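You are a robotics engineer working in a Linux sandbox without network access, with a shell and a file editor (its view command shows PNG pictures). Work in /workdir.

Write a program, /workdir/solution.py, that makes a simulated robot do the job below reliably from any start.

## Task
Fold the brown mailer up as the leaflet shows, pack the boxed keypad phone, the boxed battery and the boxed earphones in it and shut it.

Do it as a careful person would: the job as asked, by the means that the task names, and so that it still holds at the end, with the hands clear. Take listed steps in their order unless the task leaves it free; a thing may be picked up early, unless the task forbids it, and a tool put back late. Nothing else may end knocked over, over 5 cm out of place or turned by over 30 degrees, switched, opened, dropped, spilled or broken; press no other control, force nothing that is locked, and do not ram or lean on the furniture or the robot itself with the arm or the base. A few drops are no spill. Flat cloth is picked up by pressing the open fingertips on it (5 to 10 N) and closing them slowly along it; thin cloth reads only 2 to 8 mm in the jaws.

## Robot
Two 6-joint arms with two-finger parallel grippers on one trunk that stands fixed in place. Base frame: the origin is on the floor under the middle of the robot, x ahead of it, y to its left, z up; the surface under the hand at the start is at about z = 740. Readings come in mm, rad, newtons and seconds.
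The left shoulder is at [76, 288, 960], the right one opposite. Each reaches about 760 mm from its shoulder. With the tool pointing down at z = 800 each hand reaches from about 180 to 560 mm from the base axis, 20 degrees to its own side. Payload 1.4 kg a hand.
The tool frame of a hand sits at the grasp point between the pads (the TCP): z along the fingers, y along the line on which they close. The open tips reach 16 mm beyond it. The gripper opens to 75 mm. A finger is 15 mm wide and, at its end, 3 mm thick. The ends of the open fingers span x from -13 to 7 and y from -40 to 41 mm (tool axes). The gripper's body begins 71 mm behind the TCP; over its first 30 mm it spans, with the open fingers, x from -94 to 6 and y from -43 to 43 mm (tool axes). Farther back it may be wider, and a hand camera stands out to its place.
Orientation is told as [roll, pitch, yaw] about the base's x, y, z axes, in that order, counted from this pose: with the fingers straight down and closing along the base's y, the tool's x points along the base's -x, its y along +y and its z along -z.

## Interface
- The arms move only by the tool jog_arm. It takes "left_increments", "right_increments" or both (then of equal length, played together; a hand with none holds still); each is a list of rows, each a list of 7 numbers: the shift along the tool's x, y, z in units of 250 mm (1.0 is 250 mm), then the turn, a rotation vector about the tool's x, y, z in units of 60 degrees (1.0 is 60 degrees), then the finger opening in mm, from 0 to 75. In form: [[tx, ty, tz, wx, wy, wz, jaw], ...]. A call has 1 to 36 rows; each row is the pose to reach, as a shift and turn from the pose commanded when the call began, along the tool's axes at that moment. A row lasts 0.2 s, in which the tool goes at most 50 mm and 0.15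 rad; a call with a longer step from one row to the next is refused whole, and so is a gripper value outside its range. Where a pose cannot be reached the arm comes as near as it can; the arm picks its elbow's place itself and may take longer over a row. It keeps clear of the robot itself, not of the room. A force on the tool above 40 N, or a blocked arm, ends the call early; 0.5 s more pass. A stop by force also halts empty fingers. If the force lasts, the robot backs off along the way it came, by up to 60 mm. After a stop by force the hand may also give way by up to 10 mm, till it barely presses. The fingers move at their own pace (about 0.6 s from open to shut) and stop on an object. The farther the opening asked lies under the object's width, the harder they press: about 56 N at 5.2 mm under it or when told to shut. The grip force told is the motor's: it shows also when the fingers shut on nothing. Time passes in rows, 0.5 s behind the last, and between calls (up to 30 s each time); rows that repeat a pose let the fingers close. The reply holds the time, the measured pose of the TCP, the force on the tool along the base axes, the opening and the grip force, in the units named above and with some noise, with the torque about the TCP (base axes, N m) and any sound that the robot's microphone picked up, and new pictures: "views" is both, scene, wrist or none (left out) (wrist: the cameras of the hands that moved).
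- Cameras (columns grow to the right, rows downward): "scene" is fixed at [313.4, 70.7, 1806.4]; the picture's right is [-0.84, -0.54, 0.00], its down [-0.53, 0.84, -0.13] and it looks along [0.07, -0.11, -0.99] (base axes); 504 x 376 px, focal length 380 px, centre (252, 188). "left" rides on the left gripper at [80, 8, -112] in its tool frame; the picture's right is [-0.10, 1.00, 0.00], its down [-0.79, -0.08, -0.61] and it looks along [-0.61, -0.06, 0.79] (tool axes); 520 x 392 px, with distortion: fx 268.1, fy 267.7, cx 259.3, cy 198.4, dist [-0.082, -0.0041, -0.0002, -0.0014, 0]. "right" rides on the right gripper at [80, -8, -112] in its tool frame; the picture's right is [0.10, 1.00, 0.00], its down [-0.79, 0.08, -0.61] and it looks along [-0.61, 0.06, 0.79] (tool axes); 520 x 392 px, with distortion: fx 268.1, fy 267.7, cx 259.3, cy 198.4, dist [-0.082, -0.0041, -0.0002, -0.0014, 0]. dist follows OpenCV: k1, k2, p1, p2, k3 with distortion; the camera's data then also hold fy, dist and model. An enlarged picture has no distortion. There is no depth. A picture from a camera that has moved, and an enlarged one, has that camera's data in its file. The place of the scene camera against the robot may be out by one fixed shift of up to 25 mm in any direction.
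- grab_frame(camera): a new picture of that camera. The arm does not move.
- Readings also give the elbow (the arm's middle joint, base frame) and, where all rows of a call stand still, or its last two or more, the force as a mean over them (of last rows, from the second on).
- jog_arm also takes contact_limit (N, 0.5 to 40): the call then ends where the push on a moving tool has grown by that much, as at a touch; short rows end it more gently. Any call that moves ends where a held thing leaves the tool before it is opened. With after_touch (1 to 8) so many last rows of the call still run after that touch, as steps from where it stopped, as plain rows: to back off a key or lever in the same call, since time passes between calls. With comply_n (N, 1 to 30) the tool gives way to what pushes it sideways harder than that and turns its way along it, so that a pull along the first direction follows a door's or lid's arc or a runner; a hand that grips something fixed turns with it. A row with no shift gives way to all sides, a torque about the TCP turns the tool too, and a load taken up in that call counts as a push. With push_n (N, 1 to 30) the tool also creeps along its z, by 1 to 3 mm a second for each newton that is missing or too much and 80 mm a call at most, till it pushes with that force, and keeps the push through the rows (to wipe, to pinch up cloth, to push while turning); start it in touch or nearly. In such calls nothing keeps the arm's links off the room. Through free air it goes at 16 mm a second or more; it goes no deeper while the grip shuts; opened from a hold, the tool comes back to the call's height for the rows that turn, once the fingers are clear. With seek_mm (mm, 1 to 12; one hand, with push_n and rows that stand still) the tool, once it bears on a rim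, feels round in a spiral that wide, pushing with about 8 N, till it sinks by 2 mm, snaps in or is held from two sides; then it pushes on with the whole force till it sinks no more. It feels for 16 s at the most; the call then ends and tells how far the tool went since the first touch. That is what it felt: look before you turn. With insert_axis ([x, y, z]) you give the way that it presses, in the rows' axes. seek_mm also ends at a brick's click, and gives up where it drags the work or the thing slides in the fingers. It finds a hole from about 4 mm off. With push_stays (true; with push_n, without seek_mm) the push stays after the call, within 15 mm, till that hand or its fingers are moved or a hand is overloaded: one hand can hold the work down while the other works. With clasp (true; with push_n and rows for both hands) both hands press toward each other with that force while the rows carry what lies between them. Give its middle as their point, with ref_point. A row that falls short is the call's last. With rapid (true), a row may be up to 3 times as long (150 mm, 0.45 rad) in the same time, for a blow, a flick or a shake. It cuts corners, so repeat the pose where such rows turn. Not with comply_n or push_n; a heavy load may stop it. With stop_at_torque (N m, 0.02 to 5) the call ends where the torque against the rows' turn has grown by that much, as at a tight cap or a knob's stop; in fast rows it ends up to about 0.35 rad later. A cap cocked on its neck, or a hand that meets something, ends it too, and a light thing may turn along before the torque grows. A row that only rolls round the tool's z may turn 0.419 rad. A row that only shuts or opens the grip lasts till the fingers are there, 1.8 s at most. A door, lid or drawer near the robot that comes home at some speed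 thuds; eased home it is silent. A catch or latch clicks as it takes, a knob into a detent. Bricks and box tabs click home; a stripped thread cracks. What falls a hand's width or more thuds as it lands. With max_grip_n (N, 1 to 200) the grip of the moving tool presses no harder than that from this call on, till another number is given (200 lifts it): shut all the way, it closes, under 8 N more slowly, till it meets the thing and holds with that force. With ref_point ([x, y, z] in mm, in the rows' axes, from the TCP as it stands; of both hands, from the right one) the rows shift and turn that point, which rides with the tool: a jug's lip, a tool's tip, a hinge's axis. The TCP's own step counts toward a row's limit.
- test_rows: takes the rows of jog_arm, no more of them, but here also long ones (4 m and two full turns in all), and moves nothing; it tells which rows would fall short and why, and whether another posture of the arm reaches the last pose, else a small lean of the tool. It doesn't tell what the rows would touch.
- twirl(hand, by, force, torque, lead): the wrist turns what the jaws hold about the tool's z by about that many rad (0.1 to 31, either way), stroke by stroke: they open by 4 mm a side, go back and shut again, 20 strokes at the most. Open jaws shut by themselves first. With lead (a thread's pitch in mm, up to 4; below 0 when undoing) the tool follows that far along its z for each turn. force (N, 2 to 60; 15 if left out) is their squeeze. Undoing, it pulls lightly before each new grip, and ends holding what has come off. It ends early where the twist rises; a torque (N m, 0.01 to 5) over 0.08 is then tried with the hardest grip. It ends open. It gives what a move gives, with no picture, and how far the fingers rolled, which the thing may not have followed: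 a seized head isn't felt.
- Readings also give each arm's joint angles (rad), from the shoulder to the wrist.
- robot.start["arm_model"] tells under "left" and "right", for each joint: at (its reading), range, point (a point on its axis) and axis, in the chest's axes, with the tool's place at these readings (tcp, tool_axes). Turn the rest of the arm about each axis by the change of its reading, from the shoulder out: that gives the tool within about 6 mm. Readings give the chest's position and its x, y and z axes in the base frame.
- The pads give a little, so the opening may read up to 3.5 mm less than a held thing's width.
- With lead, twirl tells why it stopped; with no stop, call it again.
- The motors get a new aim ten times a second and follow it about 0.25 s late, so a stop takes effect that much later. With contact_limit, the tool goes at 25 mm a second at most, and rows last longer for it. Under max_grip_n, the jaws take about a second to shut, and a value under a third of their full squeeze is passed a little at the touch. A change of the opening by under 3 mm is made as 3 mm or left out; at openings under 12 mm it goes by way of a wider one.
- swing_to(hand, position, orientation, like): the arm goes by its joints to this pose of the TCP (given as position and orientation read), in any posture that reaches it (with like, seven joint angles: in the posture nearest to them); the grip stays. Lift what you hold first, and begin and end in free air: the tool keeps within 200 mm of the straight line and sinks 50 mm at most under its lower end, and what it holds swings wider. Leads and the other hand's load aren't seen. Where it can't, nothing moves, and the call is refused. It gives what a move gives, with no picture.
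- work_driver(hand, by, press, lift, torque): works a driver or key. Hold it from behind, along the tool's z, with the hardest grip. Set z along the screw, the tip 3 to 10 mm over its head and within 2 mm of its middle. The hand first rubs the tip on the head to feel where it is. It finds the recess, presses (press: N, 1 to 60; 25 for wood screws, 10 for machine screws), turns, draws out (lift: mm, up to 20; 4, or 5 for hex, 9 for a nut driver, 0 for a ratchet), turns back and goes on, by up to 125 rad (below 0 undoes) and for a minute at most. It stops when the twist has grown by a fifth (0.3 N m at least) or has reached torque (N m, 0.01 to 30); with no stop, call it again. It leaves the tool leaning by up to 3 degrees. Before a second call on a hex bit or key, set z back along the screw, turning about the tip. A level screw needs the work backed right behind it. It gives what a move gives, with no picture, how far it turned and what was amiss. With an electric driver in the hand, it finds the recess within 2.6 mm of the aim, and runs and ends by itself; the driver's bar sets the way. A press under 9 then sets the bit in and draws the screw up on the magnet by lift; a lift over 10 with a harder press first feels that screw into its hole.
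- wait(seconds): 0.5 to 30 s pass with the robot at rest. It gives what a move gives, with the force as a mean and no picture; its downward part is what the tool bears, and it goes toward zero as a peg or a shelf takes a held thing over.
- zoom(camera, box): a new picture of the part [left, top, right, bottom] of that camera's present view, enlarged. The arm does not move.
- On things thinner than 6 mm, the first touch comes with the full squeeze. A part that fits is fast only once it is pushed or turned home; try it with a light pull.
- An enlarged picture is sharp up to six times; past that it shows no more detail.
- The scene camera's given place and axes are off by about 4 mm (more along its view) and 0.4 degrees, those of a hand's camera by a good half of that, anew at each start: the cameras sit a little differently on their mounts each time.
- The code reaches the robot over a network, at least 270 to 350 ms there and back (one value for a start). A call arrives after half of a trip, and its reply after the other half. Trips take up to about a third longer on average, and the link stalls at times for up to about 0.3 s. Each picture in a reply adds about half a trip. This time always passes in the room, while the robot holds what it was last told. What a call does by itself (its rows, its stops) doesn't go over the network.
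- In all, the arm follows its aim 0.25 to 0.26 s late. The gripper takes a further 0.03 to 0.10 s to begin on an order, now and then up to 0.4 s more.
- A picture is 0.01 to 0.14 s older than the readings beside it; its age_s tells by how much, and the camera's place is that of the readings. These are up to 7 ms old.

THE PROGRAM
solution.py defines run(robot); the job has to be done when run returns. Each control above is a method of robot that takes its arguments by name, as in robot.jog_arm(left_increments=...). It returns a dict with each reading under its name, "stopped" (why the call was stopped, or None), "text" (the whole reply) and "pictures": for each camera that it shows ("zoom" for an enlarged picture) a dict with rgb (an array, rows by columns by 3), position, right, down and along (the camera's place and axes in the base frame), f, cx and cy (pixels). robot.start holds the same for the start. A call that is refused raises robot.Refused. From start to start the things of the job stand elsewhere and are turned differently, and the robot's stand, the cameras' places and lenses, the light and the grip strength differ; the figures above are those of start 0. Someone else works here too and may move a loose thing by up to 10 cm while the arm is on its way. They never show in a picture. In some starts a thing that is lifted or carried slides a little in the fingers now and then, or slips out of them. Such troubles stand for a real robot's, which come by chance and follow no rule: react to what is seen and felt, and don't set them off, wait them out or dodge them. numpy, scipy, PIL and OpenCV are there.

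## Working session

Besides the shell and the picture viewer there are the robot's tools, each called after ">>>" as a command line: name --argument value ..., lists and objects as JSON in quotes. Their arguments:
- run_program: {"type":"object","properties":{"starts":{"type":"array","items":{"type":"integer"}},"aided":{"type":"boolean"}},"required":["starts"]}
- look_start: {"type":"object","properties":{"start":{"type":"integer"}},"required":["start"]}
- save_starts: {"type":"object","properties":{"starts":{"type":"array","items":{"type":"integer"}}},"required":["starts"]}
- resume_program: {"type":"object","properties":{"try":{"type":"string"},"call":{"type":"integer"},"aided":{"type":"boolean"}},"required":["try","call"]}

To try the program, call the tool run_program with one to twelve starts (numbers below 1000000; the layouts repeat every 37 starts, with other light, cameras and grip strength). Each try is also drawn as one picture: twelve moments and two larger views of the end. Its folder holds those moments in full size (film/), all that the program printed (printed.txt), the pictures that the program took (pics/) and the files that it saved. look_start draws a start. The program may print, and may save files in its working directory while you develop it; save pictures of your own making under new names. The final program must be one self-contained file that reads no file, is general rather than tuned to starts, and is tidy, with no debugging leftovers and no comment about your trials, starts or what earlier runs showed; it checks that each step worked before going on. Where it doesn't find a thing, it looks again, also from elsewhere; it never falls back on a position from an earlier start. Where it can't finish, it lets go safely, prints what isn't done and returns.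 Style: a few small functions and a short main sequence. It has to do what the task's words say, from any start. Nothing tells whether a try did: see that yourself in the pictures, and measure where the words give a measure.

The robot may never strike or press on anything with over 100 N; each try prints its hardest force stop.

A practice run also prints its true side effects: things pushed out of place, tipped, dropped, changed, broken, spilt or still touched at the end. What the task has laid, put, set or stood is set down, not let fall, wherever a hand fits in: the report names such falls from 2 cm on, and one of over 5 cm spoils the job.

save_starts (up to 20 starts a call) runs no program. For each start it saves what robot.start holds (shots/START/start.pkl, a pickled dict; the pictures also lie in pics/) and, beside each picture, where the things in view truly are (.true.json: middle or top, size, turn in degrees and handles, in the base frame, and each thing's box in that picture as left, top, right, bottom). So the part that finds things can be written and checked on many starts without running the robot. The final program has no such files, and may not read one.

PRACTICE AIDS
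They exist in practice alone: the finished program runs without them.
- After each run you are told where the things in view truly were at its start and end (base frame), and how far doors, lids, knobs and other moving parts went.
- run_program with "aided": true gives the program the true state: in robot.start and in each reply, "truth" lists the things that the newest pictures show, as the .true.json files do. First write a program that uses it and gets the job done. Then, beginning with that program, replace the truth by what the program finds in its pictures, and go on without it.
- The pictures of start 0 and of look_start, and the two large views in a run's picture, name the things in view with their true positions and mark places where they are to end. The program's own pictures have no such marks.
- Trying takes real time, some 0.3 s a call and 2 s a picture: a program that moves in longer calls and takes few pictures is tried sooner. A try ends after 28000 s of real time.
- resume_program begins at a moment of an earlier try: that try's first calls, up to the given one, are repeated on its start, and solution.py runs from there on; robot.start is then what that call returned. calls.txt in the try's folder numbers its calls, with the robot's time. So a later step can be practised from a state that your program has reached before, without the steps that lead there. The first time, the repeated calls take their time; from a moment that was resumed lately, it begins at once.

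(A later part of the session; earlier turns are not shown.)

```bash
cd /workdir; wc -l src/*.py; cat src/f_fold.py
```

```text
   85 src/a_kin.py
  160 src/b_arm.py
   72 src/c_box.py
  368 src/d_see.py
  200 src/e_job.py
  262 src/f_fold.py
  143 src/g_sides.py
  230 src/h_goods.py
   93 src/i_lid.py
   70 src/j_main.py
 1683 total


# ---------------------------------------------------------------- folding the end walls and their ears

BACK, FRONT, LID, TUCK = ("back", 0), ("front", 0), ("lid", 0), ("tuck", 0)
END = {BACK: 1, FRONT: -1}
EDGE, HEEL = (4, 0, 16), (-4.5, 0, 16)                       # the shut tips at their straight and their slanted edge


def ear(wall, side):
    return wall[0] + " ear", side


def read(table, angle):
    """The values that a table, with angles in its first column, gives for an angle."""
    angles, *columns = np.transpose(table)
    return [np.interp(angle, angles, column) for column in columns]


def slant(lean, twist):
    """Lean and twist of a hand that comes in from its side, leaning along the line on which it closes."""
    s, c = sincos(twist)
    return (lean * s, -lean * c), twist


def hold(job, side, spot, lean, twist, force, jaw=0):
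    """Aims that set the fingertips down on the card and press."""
    return [job.box.aim(side, (*spot, z), lean, twist, jaw, np.multiply(force, share)) for z, share in ((30, 0), (14, 0), (5, 0.1), (5, 1))]


def shifted(job, side, aim, *shifts):
    """The aim, without its force, moved by each of these shifts in the mailer's frame."""
    return [replace(aim, point=aim.point + yaw(job.box.heading) @ [x, y * side, z], force=np.zeros(3)) for x, y, z in shifts]


def rise(job, side, height=30):
    """Aims that ease a hand's pressure and lift it straight up."""
    return shifted(job, side, job.arms[side].aim, (0, 0, 3), (0, 0, height))


def aside(job, side):
    """Where a hand waits, clear of the box and with a view of it."""
    return job.box.aim(side, (-20, 200, 140), (10, -45))


def before(job, side):
    """Where a hand sees the whole front wall."""
    return job.box.aim(side, (-50, 200, 140), (0, -45))


def above(job, side):
    """Where a hand sees the raised lid against the table."""
    return job.box.aim(side, (-50, 150, 260), (20, -15))


def gate(job, side, twist=-90):
    """Where a hand turns on its way in over the floor, or out."""
    return job.box.aim(side, (-10, 170, 110), (5, -28), twist)


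def hold_front(job, side, height=38):
    """Pinch the front wall, stand it upright, draw the box to where the other hand can work on it and press it down."""
    def grip(angle, z, jaw, force=0):
        x = -59 - 50 * sincos(angle)[1]
        return box.aim(side, (x, 48, z), (0, -28), -90, jaw, (0, -0.15 * force, -force))
    box, goal = job.box, job.roomy if side == RIGHT else job.near
    rest, box.angle[FRONT] = box.angle[FRONT], 90
    job.move({side: [gate(job, side), grip(rest, 95, 44)]})
    job.move({side: [grip(rest, height, 44)] * 2 + [grip(90, height, 20)] + [grip(90, height, 0)] * 4}, 20)
    if job.arms[side].width < 0.8:
        raise Failed("the fingers have missed the front wall")
    if astray(box, goal):
        box.place, box.heading = goal.place.copy(), goal.heading
        job.move({side: [grip(90, height, 0, 0.5)] * 2}, 8)
    job.move({side: [grip(90, height, 0, 13)]})
    job.measure({-side: [aside(job, -side)]}, {BACK: (box.angle[BACK] - 12, 95)})


def let_go(job, side, jaw=36):
    """Ease a hand's pressure, open it, and lift it out."""
    eased, up = shifted(job, side, job.arms[side].aim, (0, 0, 1), (0, 10, 60))
    job.move({side: [eased] * 2 + [replace(eased, jaw=jaw)] * 4 + [replace(up, jaw=jaw), gate(job, side)]}, 25)


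def survey(job, folds, lookout=aside):
    job.measure({side: [lookout(job, side)] for side in NAME}, folds)


def scrape(job, side, flap, x, edge, peak, push=8):
    """Lift a flat flap by the friction of one pad on its cut edge."""
    def pad(angle, out=0, push=0, lift=0, z=0.5):
        box = job.box.folded({(flap, side): angle})
        return box.aim(side, (x, edge + out, z), (0, -8), 0, 56, (0, -push, lift), (1, 28, 16), flap)
    job.move({side: [pad(0, 8, z=50), pad(0, 8, z=8)]}, 25)
    job.move({side: [pad(0, 8, 0, -1), pad(0, 8, 0, -3), pad(0, 8, 0, -3), pad(0, 3, 1, -2), pad(0, 0, 2, -2)]
              + [pad(0, 0, push, lift) for lift in np.arange(-2, 1.1, 0.5)]}, 4)
    job.move({side: [pad(angle, 0, push, 1) for angle in np.linspace(5, peak, 5)]}, 3)
    job.move({side: [pad(peak, 0, 1, 1), pad(peak - 5, 12), pad(peak / 2, 25)]}, 10)


def loosen_ear(job, wall, side):
    """Bend a wall's ear off the table, so that a finger fits under it."""
    end, flap = END[wall], ear(wall, side)
    for _ in range(4):
        if job.box.angle[flap] > 6 or job.table.inside(job.box.room(np.array([97 * end, 150 * side, 0]))) < -25:
            return
        job.move({-side: hold(job, -side, (15 * end + 15, 48), (14, -22), -90, (0, -3, -17))}, 25)
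        scrape(job, side, flap[0], 83 * end, 149.5, 48)
        job.measure({side: [job.box.aim(side, (70 * end - 10, 190, 70), (5, -35), 10, 75)]}, {flap: (0, 45)})
        job.move({-side: rise(job, -side)})
    raise Failed("an ear does not come off the table")


PRIES = {                                   # wall's angle, finger's y and z on the wall, its lean, twist and roll
    BACK: [(0, 100, 3, 66, 35, 0), (3, 98, 2, 66, 35, 0), (10, 94, 0, 66, 35, 0), (20, 91, -2, 68, 30, 8),
           (40, 90, -3, 72, 20, 20), (64, 90, -3, 74, 12, 33)],
    FRONT: [(0, 100, 3, 66, 30, 0), (3, 98, 2, 66, 30, 0), (10, 93, 0, 66, 28, 0), (20, 92, -2, 66, 28, 0),
            (40, 91, -3, 66, 28, 0), (60, 90, -3, 63, 32, 0), (85, 90, -3, 58, 38, 0)]}


def pry(job, wall, side):
    """Wedge the lower one of the open fingers under an ear and raise the wall on it."""
    box, end, table = job.box, END[wall], PRIES[wall]
    peak, rest = table[-1][0], table[-1][0] / 2
    outer, inner = (112, 84) if wall == BACK else (107, 97)
    low = 0 if box.angle[ear(wall, side)] > 6 else -12

    def finger(angle, push=0, lift=0, x=outer, out=0, up=0):
        y, z, lean, twist, roll = read(table, angle)
        return box.folded({wall: angle}).aim(side, (x * end, y + out, z + up), *slant(lean, twist), 75,
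                                             (0, -push, lift), (3, 37.5, 16), wall[0], -roll)
    holder = (hold(job, -side, (10, 15), (15, -25), -90, (2, -3, -18)) if wall == BACK else
              hold(job, -side, (5, 28), (14, -27), -95, (-1.5, -4, -17)))
    job.move({side: [box.aim(side, (inner * end, 175, 30), *slant(50, 20), 75, tip=(3, 37.5, 16)),
                     finger(0, x=inner, out=70, up=17), finger(0, x=inner, out=60, up=3 + 1.5 * low)], -side: holder}, 25)
    job.move({side: [finger(0, 0, -0.5, inner + 3, 45, low), finger(0, 1, 0, 104, 20, 1), finger(0, 2, -0.5, out=3), finger(0, 4)]}, 6)
    job.move({side: [finger(3, 4, 5)]}, 3); note('3', side)
    job.follow({side: [finger(row[0], 3 if row[0] < 30 or wall == BACK else 1, 5) for row in table[2:]]}, [side], most=9); note('pried', side)
    job.move({side: [finger(0.77 * peak, lift=1.5), finger(rest, up=-3), finger(rest, x=inner + 10, out=80)]}, 12)
    lookout = box.aim(side, (40, 185, 135), (15, -35), 5) if wall == BACK else before(job, side)
    job.measure({side: [box.aim(side, (65 * end, 200, 65), (10, -48), 10, 75), lookout]}, {wall: (0, 70), ear(wall, side): (0, 90)})
    job.move({-side: rise(job, -side)})


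def ear_ranges(job, wall):
    return {ear(wall, side): (-50, 100 if job.box.angle[ear(wall, side)] > 35 else 40) for side in NAME}


BACK_PUSH = [                               # wall's angle, finger's place on the blank, its lean and twist, its push
    (30, 184, 108, -24, 20, -74, 15, 2), (55, 184, 108, -14, 11, -75, 8, 2), (75, 184, 108, -8, 0, -72, 0, 2),
    (95, 184, 108, -4, -7, -66, -6, 2), (122, 184, 108, -3, -8, -54, -8, 2), (132, 150, 69, -3, -8, -38, -35, 3),
    (142, 114, 30, -3, -8, -24, -70, 5), (155, 114, 30, -3, -8, -24, -70, 10), (170, 114, 30, -3, -8, -24, -70, 17)]


def push_back(job):
    """Bend the back wall forward by the lid's wing and let it spring back. Once it stands half way,
    the other hand holds a side flap instead of the floor, and the finger slides down onto the wall and irons it."""
    rest = job.box.angle[BACK]
    peak, after = (170, 85) if rest > 52 else (122, 62)

    def finger(angle, share=0, out=0, off=0):
        x, y, z, *lean, twist, push = read(BACK_PUSH, angle)
        return job.box.folded({BACK: angle}).aim(LEFT, (x, y + out, z - off), lean, twist, 0,
                                                 np.array([-0.25, 0, 1]) * push * share, EDGE, "back")

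    def holder(angle):
        lean, force = read([(55, 18, 16), (75, 28, 14), (95, 38, 11), (120, 47, 9)], angle)
        return (hold(job, RIGHT, (0, 190), (11, -34), -72, (1, -3, -17), 66) if peak > 130 else
                hold(job, RIGHT, (-30, 22), (lean, -10), -90, (2.3, 0, -force)))
    angles = [row[0] for row in BACK_PUSH if rest + 15 < row[0] <= peak]
    job.move({LEFT: [finger(rest, out=80, off=-15), finger(rest, out=62)], RIGHT: holder(0)}, 25)
    job.move({LEFT: [finger(rest, off=2), finger(rest + 10, 0.25)]}, 12)
    for angle in angles:
        job.follow({LEFT: [finger(angle, 1)], RIGHT: holder(angle)[-1:]}, [LEFT], step=18, most=3 + read(BACK_PUSH, angle)[-1], slack=7); note('%d'%angle, LEFT, RIGHT)
    angles = [angle for angle in angles[-2::-1] if angle > after] + [after]
    job.move({LEFT: [finger(angle, 0.4 * (angle > after)) for angle in angles] + [finger(after, off=5), finger(after, out=72, off=5)],
              RIGHT: [holder(angle)[-1] for angle in angles]}, 20)
    job.measure({LEFT: [job.box.aim(LEFT, (40, 210, 150), (10, -45), 10), job.box.aim(LEFT, (-30, 190, 170), (20, -35), 25)]},
                {BACK: (15, 110), **ear_ranges(job, BACK)})
    job.move({RIGHT: rise(job, RIGHT)})


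def push_front(job):
    """Ride up the front wall with the fingers' slanted edge and press it nearly flat onto the floor."""
    def finger(angle, off=0, share=1, y=65):
        lean, twist, down = read([(45, 36, 55, 0.5), (80, 32, 18, 0.5), (100, 15, 0, 6), (125, 10, 0, 6), (150, 18, 0, 1), (175, 22, 0, 1)], angle)
        s, c = sincos(max(135 - lean - angle, 0))
        return job.box.folded({FRONT: angle}).aim(LEFT, (-122 + 20 * c, y, -20 * s - off), (lean, -22), twist, 0,
                                                  np.array([down, 0, 4.5]) * share, HEEL, "front")

    def holder(angle):
        pull, force = read([(40, 1, 16), (90, 1.5, 16), (120, 1, 16), (150, 0.5, 9), (170, 0, 9)], angle)
        return hold(job, RIGHT, (30, 25), (15, -22), -95, (-pull, -3, -force))
    rest, peak = job.box.angle[FRONT], 178
    job.move({LEFT: [finger(rest + 10, 25, 0, 170), finger(rest, 10, 0, 130)], RIGHT: holder(rest)}, 25)
    job.move({LEFT: [finger(rest, 8, 0), finger(rest + 10, 0, 0.3)]}, 10)
    angles = np.linspace(rest + 25, peak, 8)
    job.follow({LEFT: [finger(angle) for angle in angles], RIGHT: [holder(angle)[-1] for angle in angles]}, [LEFT], step=12, most=11, slack=6); note('peak', LEFT, RIGHT)
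    job.move({LEFT: [finger(angle, 0, (angle - 90) / (peak - 90)) for angle in np.linspace(peak, 90, 5)[1:]]
              + [finger(90, 15, 0), finger(90, 15, 0, 170)]}, 15)
    job.move({RIGHT: rise(job, RIGHT, 12) + [job.box.aim(RIGHT, (0, 60, 70), (16, -18), -92), gate(job, RIGHT)]})
    survey(job, {FRONT: (30, 110), **ear_ranges(job, FRONT)}, before)


def raise_wall(job, wall):
    """Stand an end wall up. Card springs back by half, so it has to be bent nearly flat onto the floor."""
    box, upright = job.box, 85 if wall == BACK else 82
    for nudges in range(3):
        survey(job, {wall: (0, 105)}, aside if wall == BACK else before)
        goal = job.far if wall == FRONT else job.flat if box.angle[wall] < 18 else job.middle
        if nudges < 2 and box.angle[wall] < 80 and astray(box, goal):
            nudge(job, goal)
        else:
            break
    side = RIGHT if box.angle[wall] < 18 and box.angle[ear(wall, LEFT)] > 40 else LEFT
    job.move({-side: [gate(job, -side)]})
    if box.angle[wall] < 18:
        loosen_ear(job, wall, side)
        pry(job, wall, side)
    else:
        for _ in range(3):
            if box.angle[wall] < upright and not astray(box, goal, 3):
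                (push_back if wall == BACK else push_front)(job)
    job.move({-side: [gate(job, -side)]})
    return box.angle[wall] > 76


def bend(job, side, fold, spot, postures, force, lead=25, way=(0, 1, 0.25)):
    """Push a panel at a spot with the shut fingers, up to the last angle of their postures, and let it spring back.
    The postures are rows of angle, lean and twist; the fingers come and go along `way`. True if it got there."""
    def finger(angle, push=0):
        *lean, twist = read(postures, angle)
        return job.box.folded({fold: angle}).aim(side, (*spot, -4), lean, twist, 0, (0, 0, push), EDGE, fold[0])
    rest, peak = job.box.angle[fold], postures[-1][0]
    first, after = finger(rest - lead), max(0.55 * peak, rest)
    job.move({side: shifted(job, side, first, np.multiply(way, 70) + 50 * UP, np.multiply(way, 40))})
    job.move({side: [first]}, 12); note('at', side)
    way_over = [finger(angle, force) for angle in np.linspace(min(rest + 15, peak), peak, 8)]
    reached = job.follow({side: way_over}, [side], step=16, most=3 * force, slack=5); note('peak %s' % reached, side)
    job.move({side: [finger(peak + share * (after - peak), force * (1 - share)) for share in (0.3, 0.65, 1)]
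              + shifted(job, side, finger(after - 4), np.multiply(way, 15), np.multiply(way, 80) + 20 * UP)}, 15); note('off', side)
    job.box.angle[fold] = after
    return reached


EAR_STROKES = [                             # wall, the ear's angle below which the stroke is needed, postures
    (BACK, 40, [(-62, 0, -55, -45), (-38, 8, -55, -30), (0, 15, -55, -15), (40, 15, -55, 0), (70, 15, -55, 15), (100, 22, -49, 30)]),
    (BACK, 62, [(25, 10, -48, -114), (60, 20, -48, -114), (90, 15, -48, -105), (125, 15, -47, -100), (160, 25, -45, -90)]),
    (FRONT, 62, [(0, 30, -40, -75), (70, 30, -40, -60), (110, 18, -44, -65), (160, 2, -46, -75)])]


def fold_ears(job, side):
    """Swing both ears of a side in between the walls."""
    ears = [ear(wall, side) for wall in END]
    survey(job, {**{flap: (-50, 100) for flap in ears}, **{wall: (60, 100) for wall in END}})
    if min(job.box.angle[flap] for flap in ears) >= 62:
        return True
    hold_front(job, -side)
    for wall, below, postures in EAR_STROKES:
        if job.box.angle[ear(wall, side)] < below:
            bend(job, side, ear(wall, side), (74 * END[wall], 139), postures, 1.5, 25 + 5 * END[wall])
    let_go(job, -side)
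```

```bash
cd /workdir; cat src/g_sides.py src/h_goods.py
```

```text
# ---------------------------------------------------------------- the double side walls

def rolled(job, side, outer, curl):
    """The mailer with a side's outer wall at an angle and its two further creases curled by so much in all."""
    rim = min(0.7 * curl, 90)
    return job.box.folded({("outer", side): outer, ("rim", side): rim, ("inner", side): curl - rim})


def lift_side(job, side):
    """Bend a side flap off the table by the friction of one pad on its cut edge."""
    def pad(angle, out=0, push=0, lift=0, z=0.5):
        box = rolled(job, side, angle, min(angle, 20))
        return box.aim(side, (-30, 229 + out, z), (angle / 3, -8 - angle / 3), 0, 56, (0, -push, lift), (1, 28, 16), "inner")
    job.move({side: [pad(0, 8, z=50), pad(0, 8, z=8)]}, 25)
    job.move({side: [pad(0, 8, 0, -1), pad(0, 8, 0, -3), pad(0, 8, 0, -3), pad(0, 3, 1, -2), pad(0, 0, 2, -2)]
              + [pad(0, 0, 7, lift) for lift in np.arange(-2, 1.1, 0.5)]
              + [pad(angle, 0, push, 1.2) for angle, push in ((3, 6), (10, 5), (20, 4), (35, 3), (60, 2.5))]}, 4); note('lifted', side, -side)
    job.move({side: [pad(45, 0, 1, 0.5), pad(30, 3), pad(25, 25)]}, 10)
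    job.measure({side: [aside(job, side)]}, {("outer", side): (0, 60), ("rim", side): (0, 15)})


def square_back(job, side):
    """Nudge the back wall upright, till its ears stand on the floor."""
    def finger(angle, push=0, y=122):
        return job.box.folded({BACK: angle}).aim(side, (175, y, -4), (6, -64), -20, 0, (0, 0, push), EDGE, "back")
    rest = job.box.angle[BACK]
    job.move({side: [finger(rest - 10, y=175)]})
    job.move({side: [finger(rest - 10)]}, 20)
    job.follow({side: [finger(rest + 3, 0.5), finger(99, 1.5)]}, [side], most=3); note('square', side, -side)
    job.move({side: [finger(85), finger(85, y=185)]}, 15); note('off', side)
    job.box.angle[BACK] = 90


ROLL = [                                    # outer wall's angle, curl, finger's lean, jaw, push inward and down, its depth
    (70, 20, -55, 0, 1.2, -0.4, -1.5), (88, 25, -50, 0, 1.7, 0, -1.5), (90, 50, -40, 20, 1.8, 1.5, -1.5),
    (90, 75, -25, 60, 1.2, 2.5, -1.5), (90, 90, -15, 60, 0.8, 2.8, -1.5), (90, 95, -13, 55, 0.8, 2.8, -1.5),
    (90, 105, -8, 51.5, 0.5, 2.7, 0), (90, 120, -3, 47, 0.5, 2.4, 0), (90, 130, 0, 42, 0.5, 2.2, 0),
    (90, 140, 0, 37, 0.3, 1.8, 0), (90, 150, 0, 32, 0, 1.5, 0), (90, 160, 0, 27, 0, 1, 0)]


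def roll_side(job, side):
    """Stand the outer wall up and curl the inner one down inside it with one finger.
    A wall that is already curled is stood up by the other finger."""
    def finger(outer, curl, lean, jaw, inward, down, z, y=214):
        aim = rolled(job, side, outer, curl).aim(side, (-22, y, z), (22, lean), 0, jaw, tip=(1, -jaw / 2, 16), on="inner")
        return replace(aim, force=yaw(job.box.heading) @ [0, -inward * side, -down])

    def behind(outer, push=0, off=0):
        lean = np.interp(outer, [50, 92], [-56, -25])
        return rolled(job, side, outer, curl).aim(side, (-22, 146, -off), (22, lean), 0, 75, (0, 0, push), (1, 37.5, 16), "outer")
    rest, curl = job.box.angle["outer", side], job.box.angle["rim", side] + job.box.angle["inner", side]
    if curl < 40:
        job.move({side: shifted(job, side, finger(rest, 10, -45, 0, 0, 0, -18, 250), (0, 0, 45), (0, 0, 0))})
        job.move({side: [finger(rest, 10, -51, 0, 0, 0, -18)]}, 12); note('under', side)
        rows = [(rest + 15, 15, -53, 0, 0.7, -0.8, -6)] + ROLL
    else:
        job.move({side: shifted(job, side, behind(rest, off=12), (0, 60, 60), (0, 25, 15), (0, 0, 0))}, 20); note('again', side)
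        job.follow({side: [behind(angle, 1.5) for angle in np.linspace(rest, 92, 4)]}, [side], step=15, most=5); note('stood', side)
        rows = [row for row in ROLL if row[1] >= min(curl - 10, 105)]
    for row in rows:
        job.follow({side: [finger(*row)]}, [side], step=15, most=5, slack=4 + (row[1] < 100))
        if row[1] in (25, 75, 90, 105, 130, 160) or curl > 40: note('%d %d' % row[:2], side)


def pinch(job, side, jaw, down=0.5, z=22):
    return job.box.aim(side, (-21, 101 - max(jaw, 11) / 2, z), (22, 0), 0, jaw, (0, 0, -down))


def ease_in(job, side):
    """The jaws cannot open slowly, so the soft wrist wedges the double wall between them and eases off as they press down."""
    def wedge(force, down):
        about = yaw(job.box.heading) @ [side, 0, 0]
        aim = job.box.aim(side, (-21, 90.2, 20), (22, 0), 0, 13, (0, 0, -down), (1, -6.5, 16))
        return replace(aim, R=rot(about * np.radians(4 + 0.116 * force)) @ aim.R, torque=45 * force * about)
    for force in (16, 24, 32, 40):
        job.move({side: [wedge(force - 4, 0.15 * force)] + [wedge(force, 0.15 * force)] * 2}); note('wedge%d' % force, side)
        if job.arms[side].squeeze > 24 or job.arms.clicks >= 2:
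            break
    job.move({side: [wedge(less, 11) for less in np.arange(force, 11, -3)]}); note('ease12', side)
    job.move({side: [wedge(less, 11) for less in np.arange(11, 3, -1.5)]}); note('ease4', side)
    job.move({side: [wedge(less, 11) for less in np.arange(3, -9, -1.5)]}); note('ease-8', side)


def slide_in(job, side):
    """Pinch the double wall hard, slacken the grip and slide down."""
    job.move({side: [pinch(job, side, 0)] * 5}); note('hard', side)
    job.move({side: [pinch(job, side, 0, 2)] * 5}, max_grip_n=8); note('shut', side)
    job.move({side: [pinch(job, side, 0, 18)] * 3}); note('slid', side)


def lock_side(job, side):
    """Pinch the double wall, so that the inner foot slides out to the slots, and work its tabs into them."""
    job.move({side: [pinch(job, side, 20)] * 2 + [pinch(job, side, 14)] * 3}); note('14', side)
    for work in (ease_in, slide_in, ease_in):
        if job.arms.clicks >= 2:
            break
        job.move({side: [pinch(job, side, 14)] * 2 + [pinch(job, side, 7)] * 4}); note('7', side)
        job.move({side: [pinch(job, side, 13)] * 3}); note('13', side)
        work(job, side)
        eased = pinch(job, side, job.arms[side].aim.jaw, 2, job.box.local(side, job.arms[side].tip())[2] + 2)
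        job.move({side: [eased] * 2}); note('eased', side)
        job.move({side: [replace(eased, jaw=14)] * 3}, max_grip_n=200); note('caged', side)
    job.move({side: [pinch(job, side, 20)] * 3 + [pinch(job, side, 20, 0, 90)]}); note('up', side)
    job.box.angle.update({("outer", side): 90, ("rim", side): 50, ("inner", side): 63, BACK: 87, FRONT: 88})


def press_rim(job, side):
    """Press the double wall down by its rim."""
    def rim(z, down=0):
        return job.box.aim(side, (-12, 81, z), (22, -52), 0, 0, (0, 0, -down))
    job.move({side: [gate(job, side, 0), rim(90)]})
    job.move({side: [rim(73), rim(66, 1), rim(65, 14), rim(65, 14), rim(65, 14)]}, 10); note('on', side)
    job.move({side: [rim(67), rim(95), gate(job, side, 0)]})


def fold_side(job, side):
    """Raise a side's outer wall and roll its inner wall over the ears, till both tabs have clicked into the floor."""
    outer, rim, inner = (("outer", side), ("rim", side), ("inner", side))
    angle = job.box.angle
    survey(job, {outer: (0, 92)})
    if angle[outer] > 76:
        angle.update({outer: 90, rim: 80, inner: 99})
        press_rim(job, side)
        if job.arms.clicks >= 2:
            return True
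        hold_front(job, -side)
        job.move({side: [gate(job, side, 0)] + [replace(pinch(job, side, 20, 0, z), jaw=36) for z in (90, 22)]}, 20); note('astride', side)
    else:
        if angle[outer] + angle[inner] > 10:
            survey(job, {outer: (0, 75), rim: (0, 60), inner: (0, 75)})
        job.arms.clicks = 0
        hold_front(job, -side)
        square_back(job, side)
        for _ in range(4):
            if angle[outer] < 15:
                lift_side(job, side)
        if angle[outer] < 15:
            raise Failed("the side flap does not come off the table")
        roll_side(job, side)
    lock_side(job, side)
    let_go(job, -side)


# ---------------------------------------------------------------- the goods

PAD = (0, 0, 9)                                              # the part of the pads that holds a good
LIFT = 32
BERTHS = {                                  # place in the box, heading for the left hand, tilt, the leans that fit in
    "phone": ((12, 0, CARD), -90, 14, (25, 15, 35)),
    "battery": ((0, 33, CARD + 19), 0, 0, (30, 38, 24)),
    "earphones": ((0, -33, CARD + 19), 0, 0, (30, 38, 24))}


def grasp(place, heading, lean, up=0, jaw=0, down=0):
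    """The aim that holds a good across its width, leaning along its length."""
    return Mailer(*place[:2], heading).aim(LEFT, (0, 0, place[2] - TABLE + 11 + up), (lean, 0), 0, jaw, (0, 0, -down), PAD)


def ease(job, side, aim):
    """How far an arm stays, at an aim, from its limits, the trunk, the table and what stands beside it."""
    parts = np.array([aim.place(part) for part in ((80, 0, -121), (-75, 0, -72), (-44, 0, -166))])
    room = [from_trunk(parts) - [25, 45, 80], job.table.margins(parts)[:, 1] - [20, 20, 55], parts[:, 2] - TABLE - [15, 15, 60]]
    return min(np.min(room), 150 * inverse(side, aim.place((0, 0, 0)), aim.R)[1])


def hover(good, place, heading, lean, jaw=0):
    """The aim over a good from which the hand's camera sees all of it."""
    back = max(good.size[0] - 70, 0) * np.clip(lean / 50, 0, 0.7)
    return grasp(place - back * yaw(heading)[:, 0], heading, lean, 75, jaw)


def comfort(job, good, side, *posture):
    return min(30, ease(job, side, grasp(*posture)), ease(job, side, hover(good, *posture)))


def way_to_take(job, good, place, heading, leans, least=10):
    """Hand, heading and lean for taking a good that lies so, or None."""
    side = min(NAME, key=lambda side: abs(place[1] - 300 * side))
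    ways = [(side, turn, lean) for lean in leans for turn in heading % 180 - np.array([0, 180])]
    scores = [comfort(job, good, side, place, turn, lean) for _, turn, lean in ways]
    return ways[np.argmax(scores)] if max(scores) > least else None


def seen_in(job, good, views, height=0):
    for view in views:
        job.sight.adopt(job.sight.gather(), view)
        if good.spot(view, job.table, height):
            return True
    return False


SEARCH = [((270, 330, 160), (0, 0), 0), ((400, 230, 230), (5, 10), 20), ((480, 300, 230), (25, -5), 0), ((290, 240, 230), (-15, 5), 40)]


def seek(job, good):
    """Look for a good on the table, from more and more places."""
    for posture in SEARCH:
        aims = {side: Mailer(0, 0, 0).aim(side, *posture, jaw=75) for side in NAME}
        views = job.views({side: [aim if ease(job, side, aim) > 10 else parked(side)] for side, aim in aims.items()})
        halves = (job.overview(job.table.middle + yaw(job.table.heading) @ [-110, 260 * side, 0], 330) for side in sorted(NAME, reverse=good.size[0] > 100))
        if seen_in(job, good, halves) or seen_in(job, good, views):
            return True
    good.place = None
    return False


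def slide(job, good, hooked):
    """Slide a good toward the place beside the mailer, with a fingertip pressed on it or hooked behind it."""
    side = min(NAME, key=lambda side: abs(good.place[1] - 300 * side))
    way = unit(job.near.place + [20, 310 * side, 0] - good.place)
    rim = min(np.array(good.size) / 2 / (abs(way @ yaw(good.heading)) + 1e-6))
    start = good.place + (7 * UP - (rim + 22) * way if hooked else (good.size[2] + 1) * UP)

    def finger(posture, shift, up, press=0):
        aim = Mailer(0, 0, 0).aim(side, (0, 0, 0), posture[:2], posture[2])
        return replace(aim, point=start + shift * way + up * UP, force=press * (not hooked) * (0.45 * way * (shift > 0) - UP))

    def merit(posture):
        return min(35, *(ease(job, side, finger(posture, *at)) for at in product((0, 90), (0, 60)))) - np.abs(posture) @ [0.1, 0.1, 0.02]
    best = max(product((-25, -10, 10, 25, 35, 45), (-25, -10, 10, 25), (0, -45, -90, 45, 85)), key=merit)
    job.move({side: [parked(side), finger(best, 0, 60), finger(best, 0, 10)]})
    job.arms.move({side: [finger(best, *at) for at in ((0, 0, 1), (0, 0, 11), (5, 0, 11), (90, 0, 11), (90, 3))]}, 10); note('slid %s %s' % (hooked, best), side)
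    job.move({side: rise(job, side, 60) + [parked(side)]})


def draw_near(job, good):
    """Bring a good that no hand can take to where one can."""
    for hooked in (False, True):
        was = good.place
        slide(job, good, hooked)
        if not seek(job, good) or np.linalg.norm(good.place - was) > 40:
            return


def take(job, good, side, heading, lean):
    """Look at a good from just above it, and lift it. Gives the heading at which it is held, or None."""
    meant, jaw = good.place, min(good.size[1] + 24, 75)
    halfway = grasp((meant + [330, 330 * side, TABLE]) / 2, heading / 2, lean / 2, 110, jaw)
    job.move({side: [replace(parked(side), jaw=jaw)]})
    found = seen_in(job, good, job.views({side: [halfway, hover(good, meant, heading, lean, jaw)]}))
    turn = (good.heading - heading + 90) % 180 - 90; note('hover %s %s %.0f %s' % (good.name, fmt(good.place), good.heading, found))
    if found and np.linalg.norm(good.place - meant) < 25 and abs(turn) < 15:
        heading += turn
        job.move({side: [grasp(good.place, heading, lean, up, jaw) for up in (40, 15, 0, 0)] + [grasp(good.place, heading, lean)] * 4}, 20); note('grip', side)
        if abs(job.arms[side].width - good.size[1] + 2) < 5:
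            if job.arms.move({side: [grasp(good.place, heading, lean, LIFT)]}, 20, carrying=True):
                return heading
        job.move({side: [replace(job.arms[side].aim, jaw=75)] * 3 + [grasp(good.place, heading, lean, 75, 75)]})
    if not found:
        good.place = None
    job.move({side: [parked(side)]})


def set_down(job, good, side, way, final):
    """Carry a good along the way and let go of it once it rests at the final aim.
    Where the way is barred, the good goes back to where it lay. True if it has arrived."""
    def lower(way, end):
        return (job.arms.move({side: way + shifted(job, side, end, (0, 0, 25))}, 35, carrying=True) and
                job.arms.move({side: shifted(job, side, end, (0, 0, 4)) + [end] * 2}, 8, carrying=True))
    arm = job.arms[side]
    back = [*way[::-1], arm.aim], shifted(job, side, arm.aim, (0, 0, -LIFT))[0]
    arrived = lower(way, final); note('down', side)
    if not arrived and arm.width > 20:
        nearest = np.argmin([np.linalg.norm(aim.point - arm.aim.point) for aim in back[0]])
        lower(back[0][nearest:], back[1])
    held = arm.width > 20
    opened = replace(arm.aim, jaw=good.size[1] + 9 if held else 0, force=np.zeros(3))
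    job.move({side: [opened] * 4 + shifted(job, side, opened, (0, 0, 75 if held else 20))}, 20)
    return arrived and held


def busy_map(job, stages):
    """For each cell of GRID, its distance from where the blank will pass and the hands will work."""
    free = np.ones(GRID.shape[:2], np.uint8)
    for box in stages:
        x, y, _ = np.moveaxis(np.clip((GRID - box.place) @ yaw(box.heading) + 300.5, 0, 599).astype(int), -1, 0)
        free[PATTERN[y, x] >= 0] = 0
    x, y, _ = np.moveaxis((GRID - stages[-1].place) @ yaw(stages[-1].heading), -1, 0)
    free[(x > -160) & (y < 330) & ((y > -280) & (x < 140) | (y > -150) & (x < 290))] = 0
    return 4 * cv2.distanceTransform(free, cv2.DIST_L2, 5)


def footprint(good, place, heading):
    return np.array([(x, y, 0) for x in (-0.5, 0, 0.5) for y in (-0.5, 0.5)]) * good.size @ yaw(heading).T + place


def distance(busy, good, place, heading):
    return map_coordinates(busy, ((footprint(good, place, heading) - GRID[0, 0])[:, :2] / 4).T, order=1).min()


def shelve(job, good, busy):
    """Move a good to the nearest free place from which a hand can pack it."""
    way = way_to_take(job, good, good.place, good.heading, (15, 25, 0, 35, -15, 42, -28))
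    if way is None:
        return draw_near(job, good)
    side, heading, lean = way
    others = [other for other in job.goods if other is not good and other.place is not None]
    places = [np.array([x, y * side, TABLE]) for x in range(240, 641, 20) for y in range(215, 696, 15)]
    places = [place for place in places if job.table.inside(place) > 55
              and all(np.linalg.norm(other.place - place) > 25 + (good.size[0] + other.size[0]) / 2 for other in others)]
    options = [(distance(busy, good, place, turn), place, turn) for place in places for turn in (0, -45 * side, -90 * side)
               if job.table.inside(footprint(good, place, turn)).min() > 22]
    options.sort(key=lambda option: np.linalg.norm(option[1] - good.place) / 2 + abs(option[2]) / 4 - 20 * min(option[0], 25))
    for (least, clear), (room, place, turn) in product(((20, 12), (13, 9), (13, 0)), options):
        if (room >= clear and comfort(job, good, side, place, turn, lean) > 0.75 * least
                and way_to_take(job, good, place, turn, BERTHS[good.name][3], least)):
            heading = take(job, good, side, heading, lean)
            if heading is not None:
                over = [grasp((good.place + place) / 2, (heading + turn) / 2, lean, LIFT), grasp(place, turn, lean, LIFT)]
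                held = set_down(job, good, side, over, grasp(place, turn, lean, down=1))
                good.place, good.heading = place if held else None, turn
                job.move({side: [parked(side)]})
            return
    raise Failed("there is no room for the %s" % good.name)


def clear_goods(job, stages):
    """Move the goods out of the way of the blank, which is to pass through the stages."""
    busy = busy_map(job, stages)
    for good in job.goods:
        seek(job, good)
    for good in job.goods * 4:
        if (good.place is not None or seek(job, good)) and distance(busy, good, good.place, good.heading) < 8:
            shelve(job, good, busy)


def lay_in(job, good, side, heading, lean):
    """Take a good and lay it in its berth."""
    (x, y, z), turn, tilt, _ = BERTHS[good.name]
    box = job.box

    def over(y, z, down=0):
        aim = grasp(box.room(np.array([x, y, z])), box.heading + turn * side, lean, down=down)
        return replace(aim, R=rot(yaw(box.heading) @ np.radians([0, -tilt, 0])) @ aim.R)
    heading = take(job, good, side, heading, lean)
    if heading is not None:
        beside = over(250 * side, 90)
        turning = grasp((good.place + beside.point) / 2 * [1, 1, 0] + TABLE * UP, (heading + box.heading + turn * side) / 2, lean, 70)
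        good.place = None
        if set_down(job, good, side, [turning, beside, over(y, 90)], over(y, z + 0.45 * tilt, 1)):
            job.move({side: [over(y, 105)]})
        job.move({side: [over(250 * side, 105)]})


def packed(job, good):
    """Whether a good is seen to lie inside the box."""
    box, top = job.box, BERTHS[good.name][0][2] + good.size[2]
    inside = box.room(np.array([(x, y, top) for x in range(-54, 55, 2) for y in range(-88, 89, 2)]))
    for side in NAME:
        view = job.views({side: [box.aim(side, (-25, 75, 150), (12, -12), -20, 75)], -side: [aside(job, -side)]})[0]
        job.move({side: [aside(job, side)]})
        job.sight.adopt(job.sight.gather(), view)
        share = 4 * np.nansum(view.sample(np.float32(good.coloured(*view.tints())), inside)) / np.prod(good.size[:2]); note('share %.2f' % share)
        if share > 0.28:
            return True
    return False


def pack(job, number):
    good = job.goods[number]
    if good.place is None:
        survey(job, {})
        if packed(job, good):
            return True
        if not seek(job, good):
            raise Failed("the %s is not to be found" % good.name)
    way = way_to_take(job, good, good.place, good.heading, BERTHS[good.name][3])
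    if way is None:
        return shelve(job, good, busy_map(job, [job.box]))
    survey(job, {})
    lay_in(job, good, *way)
```

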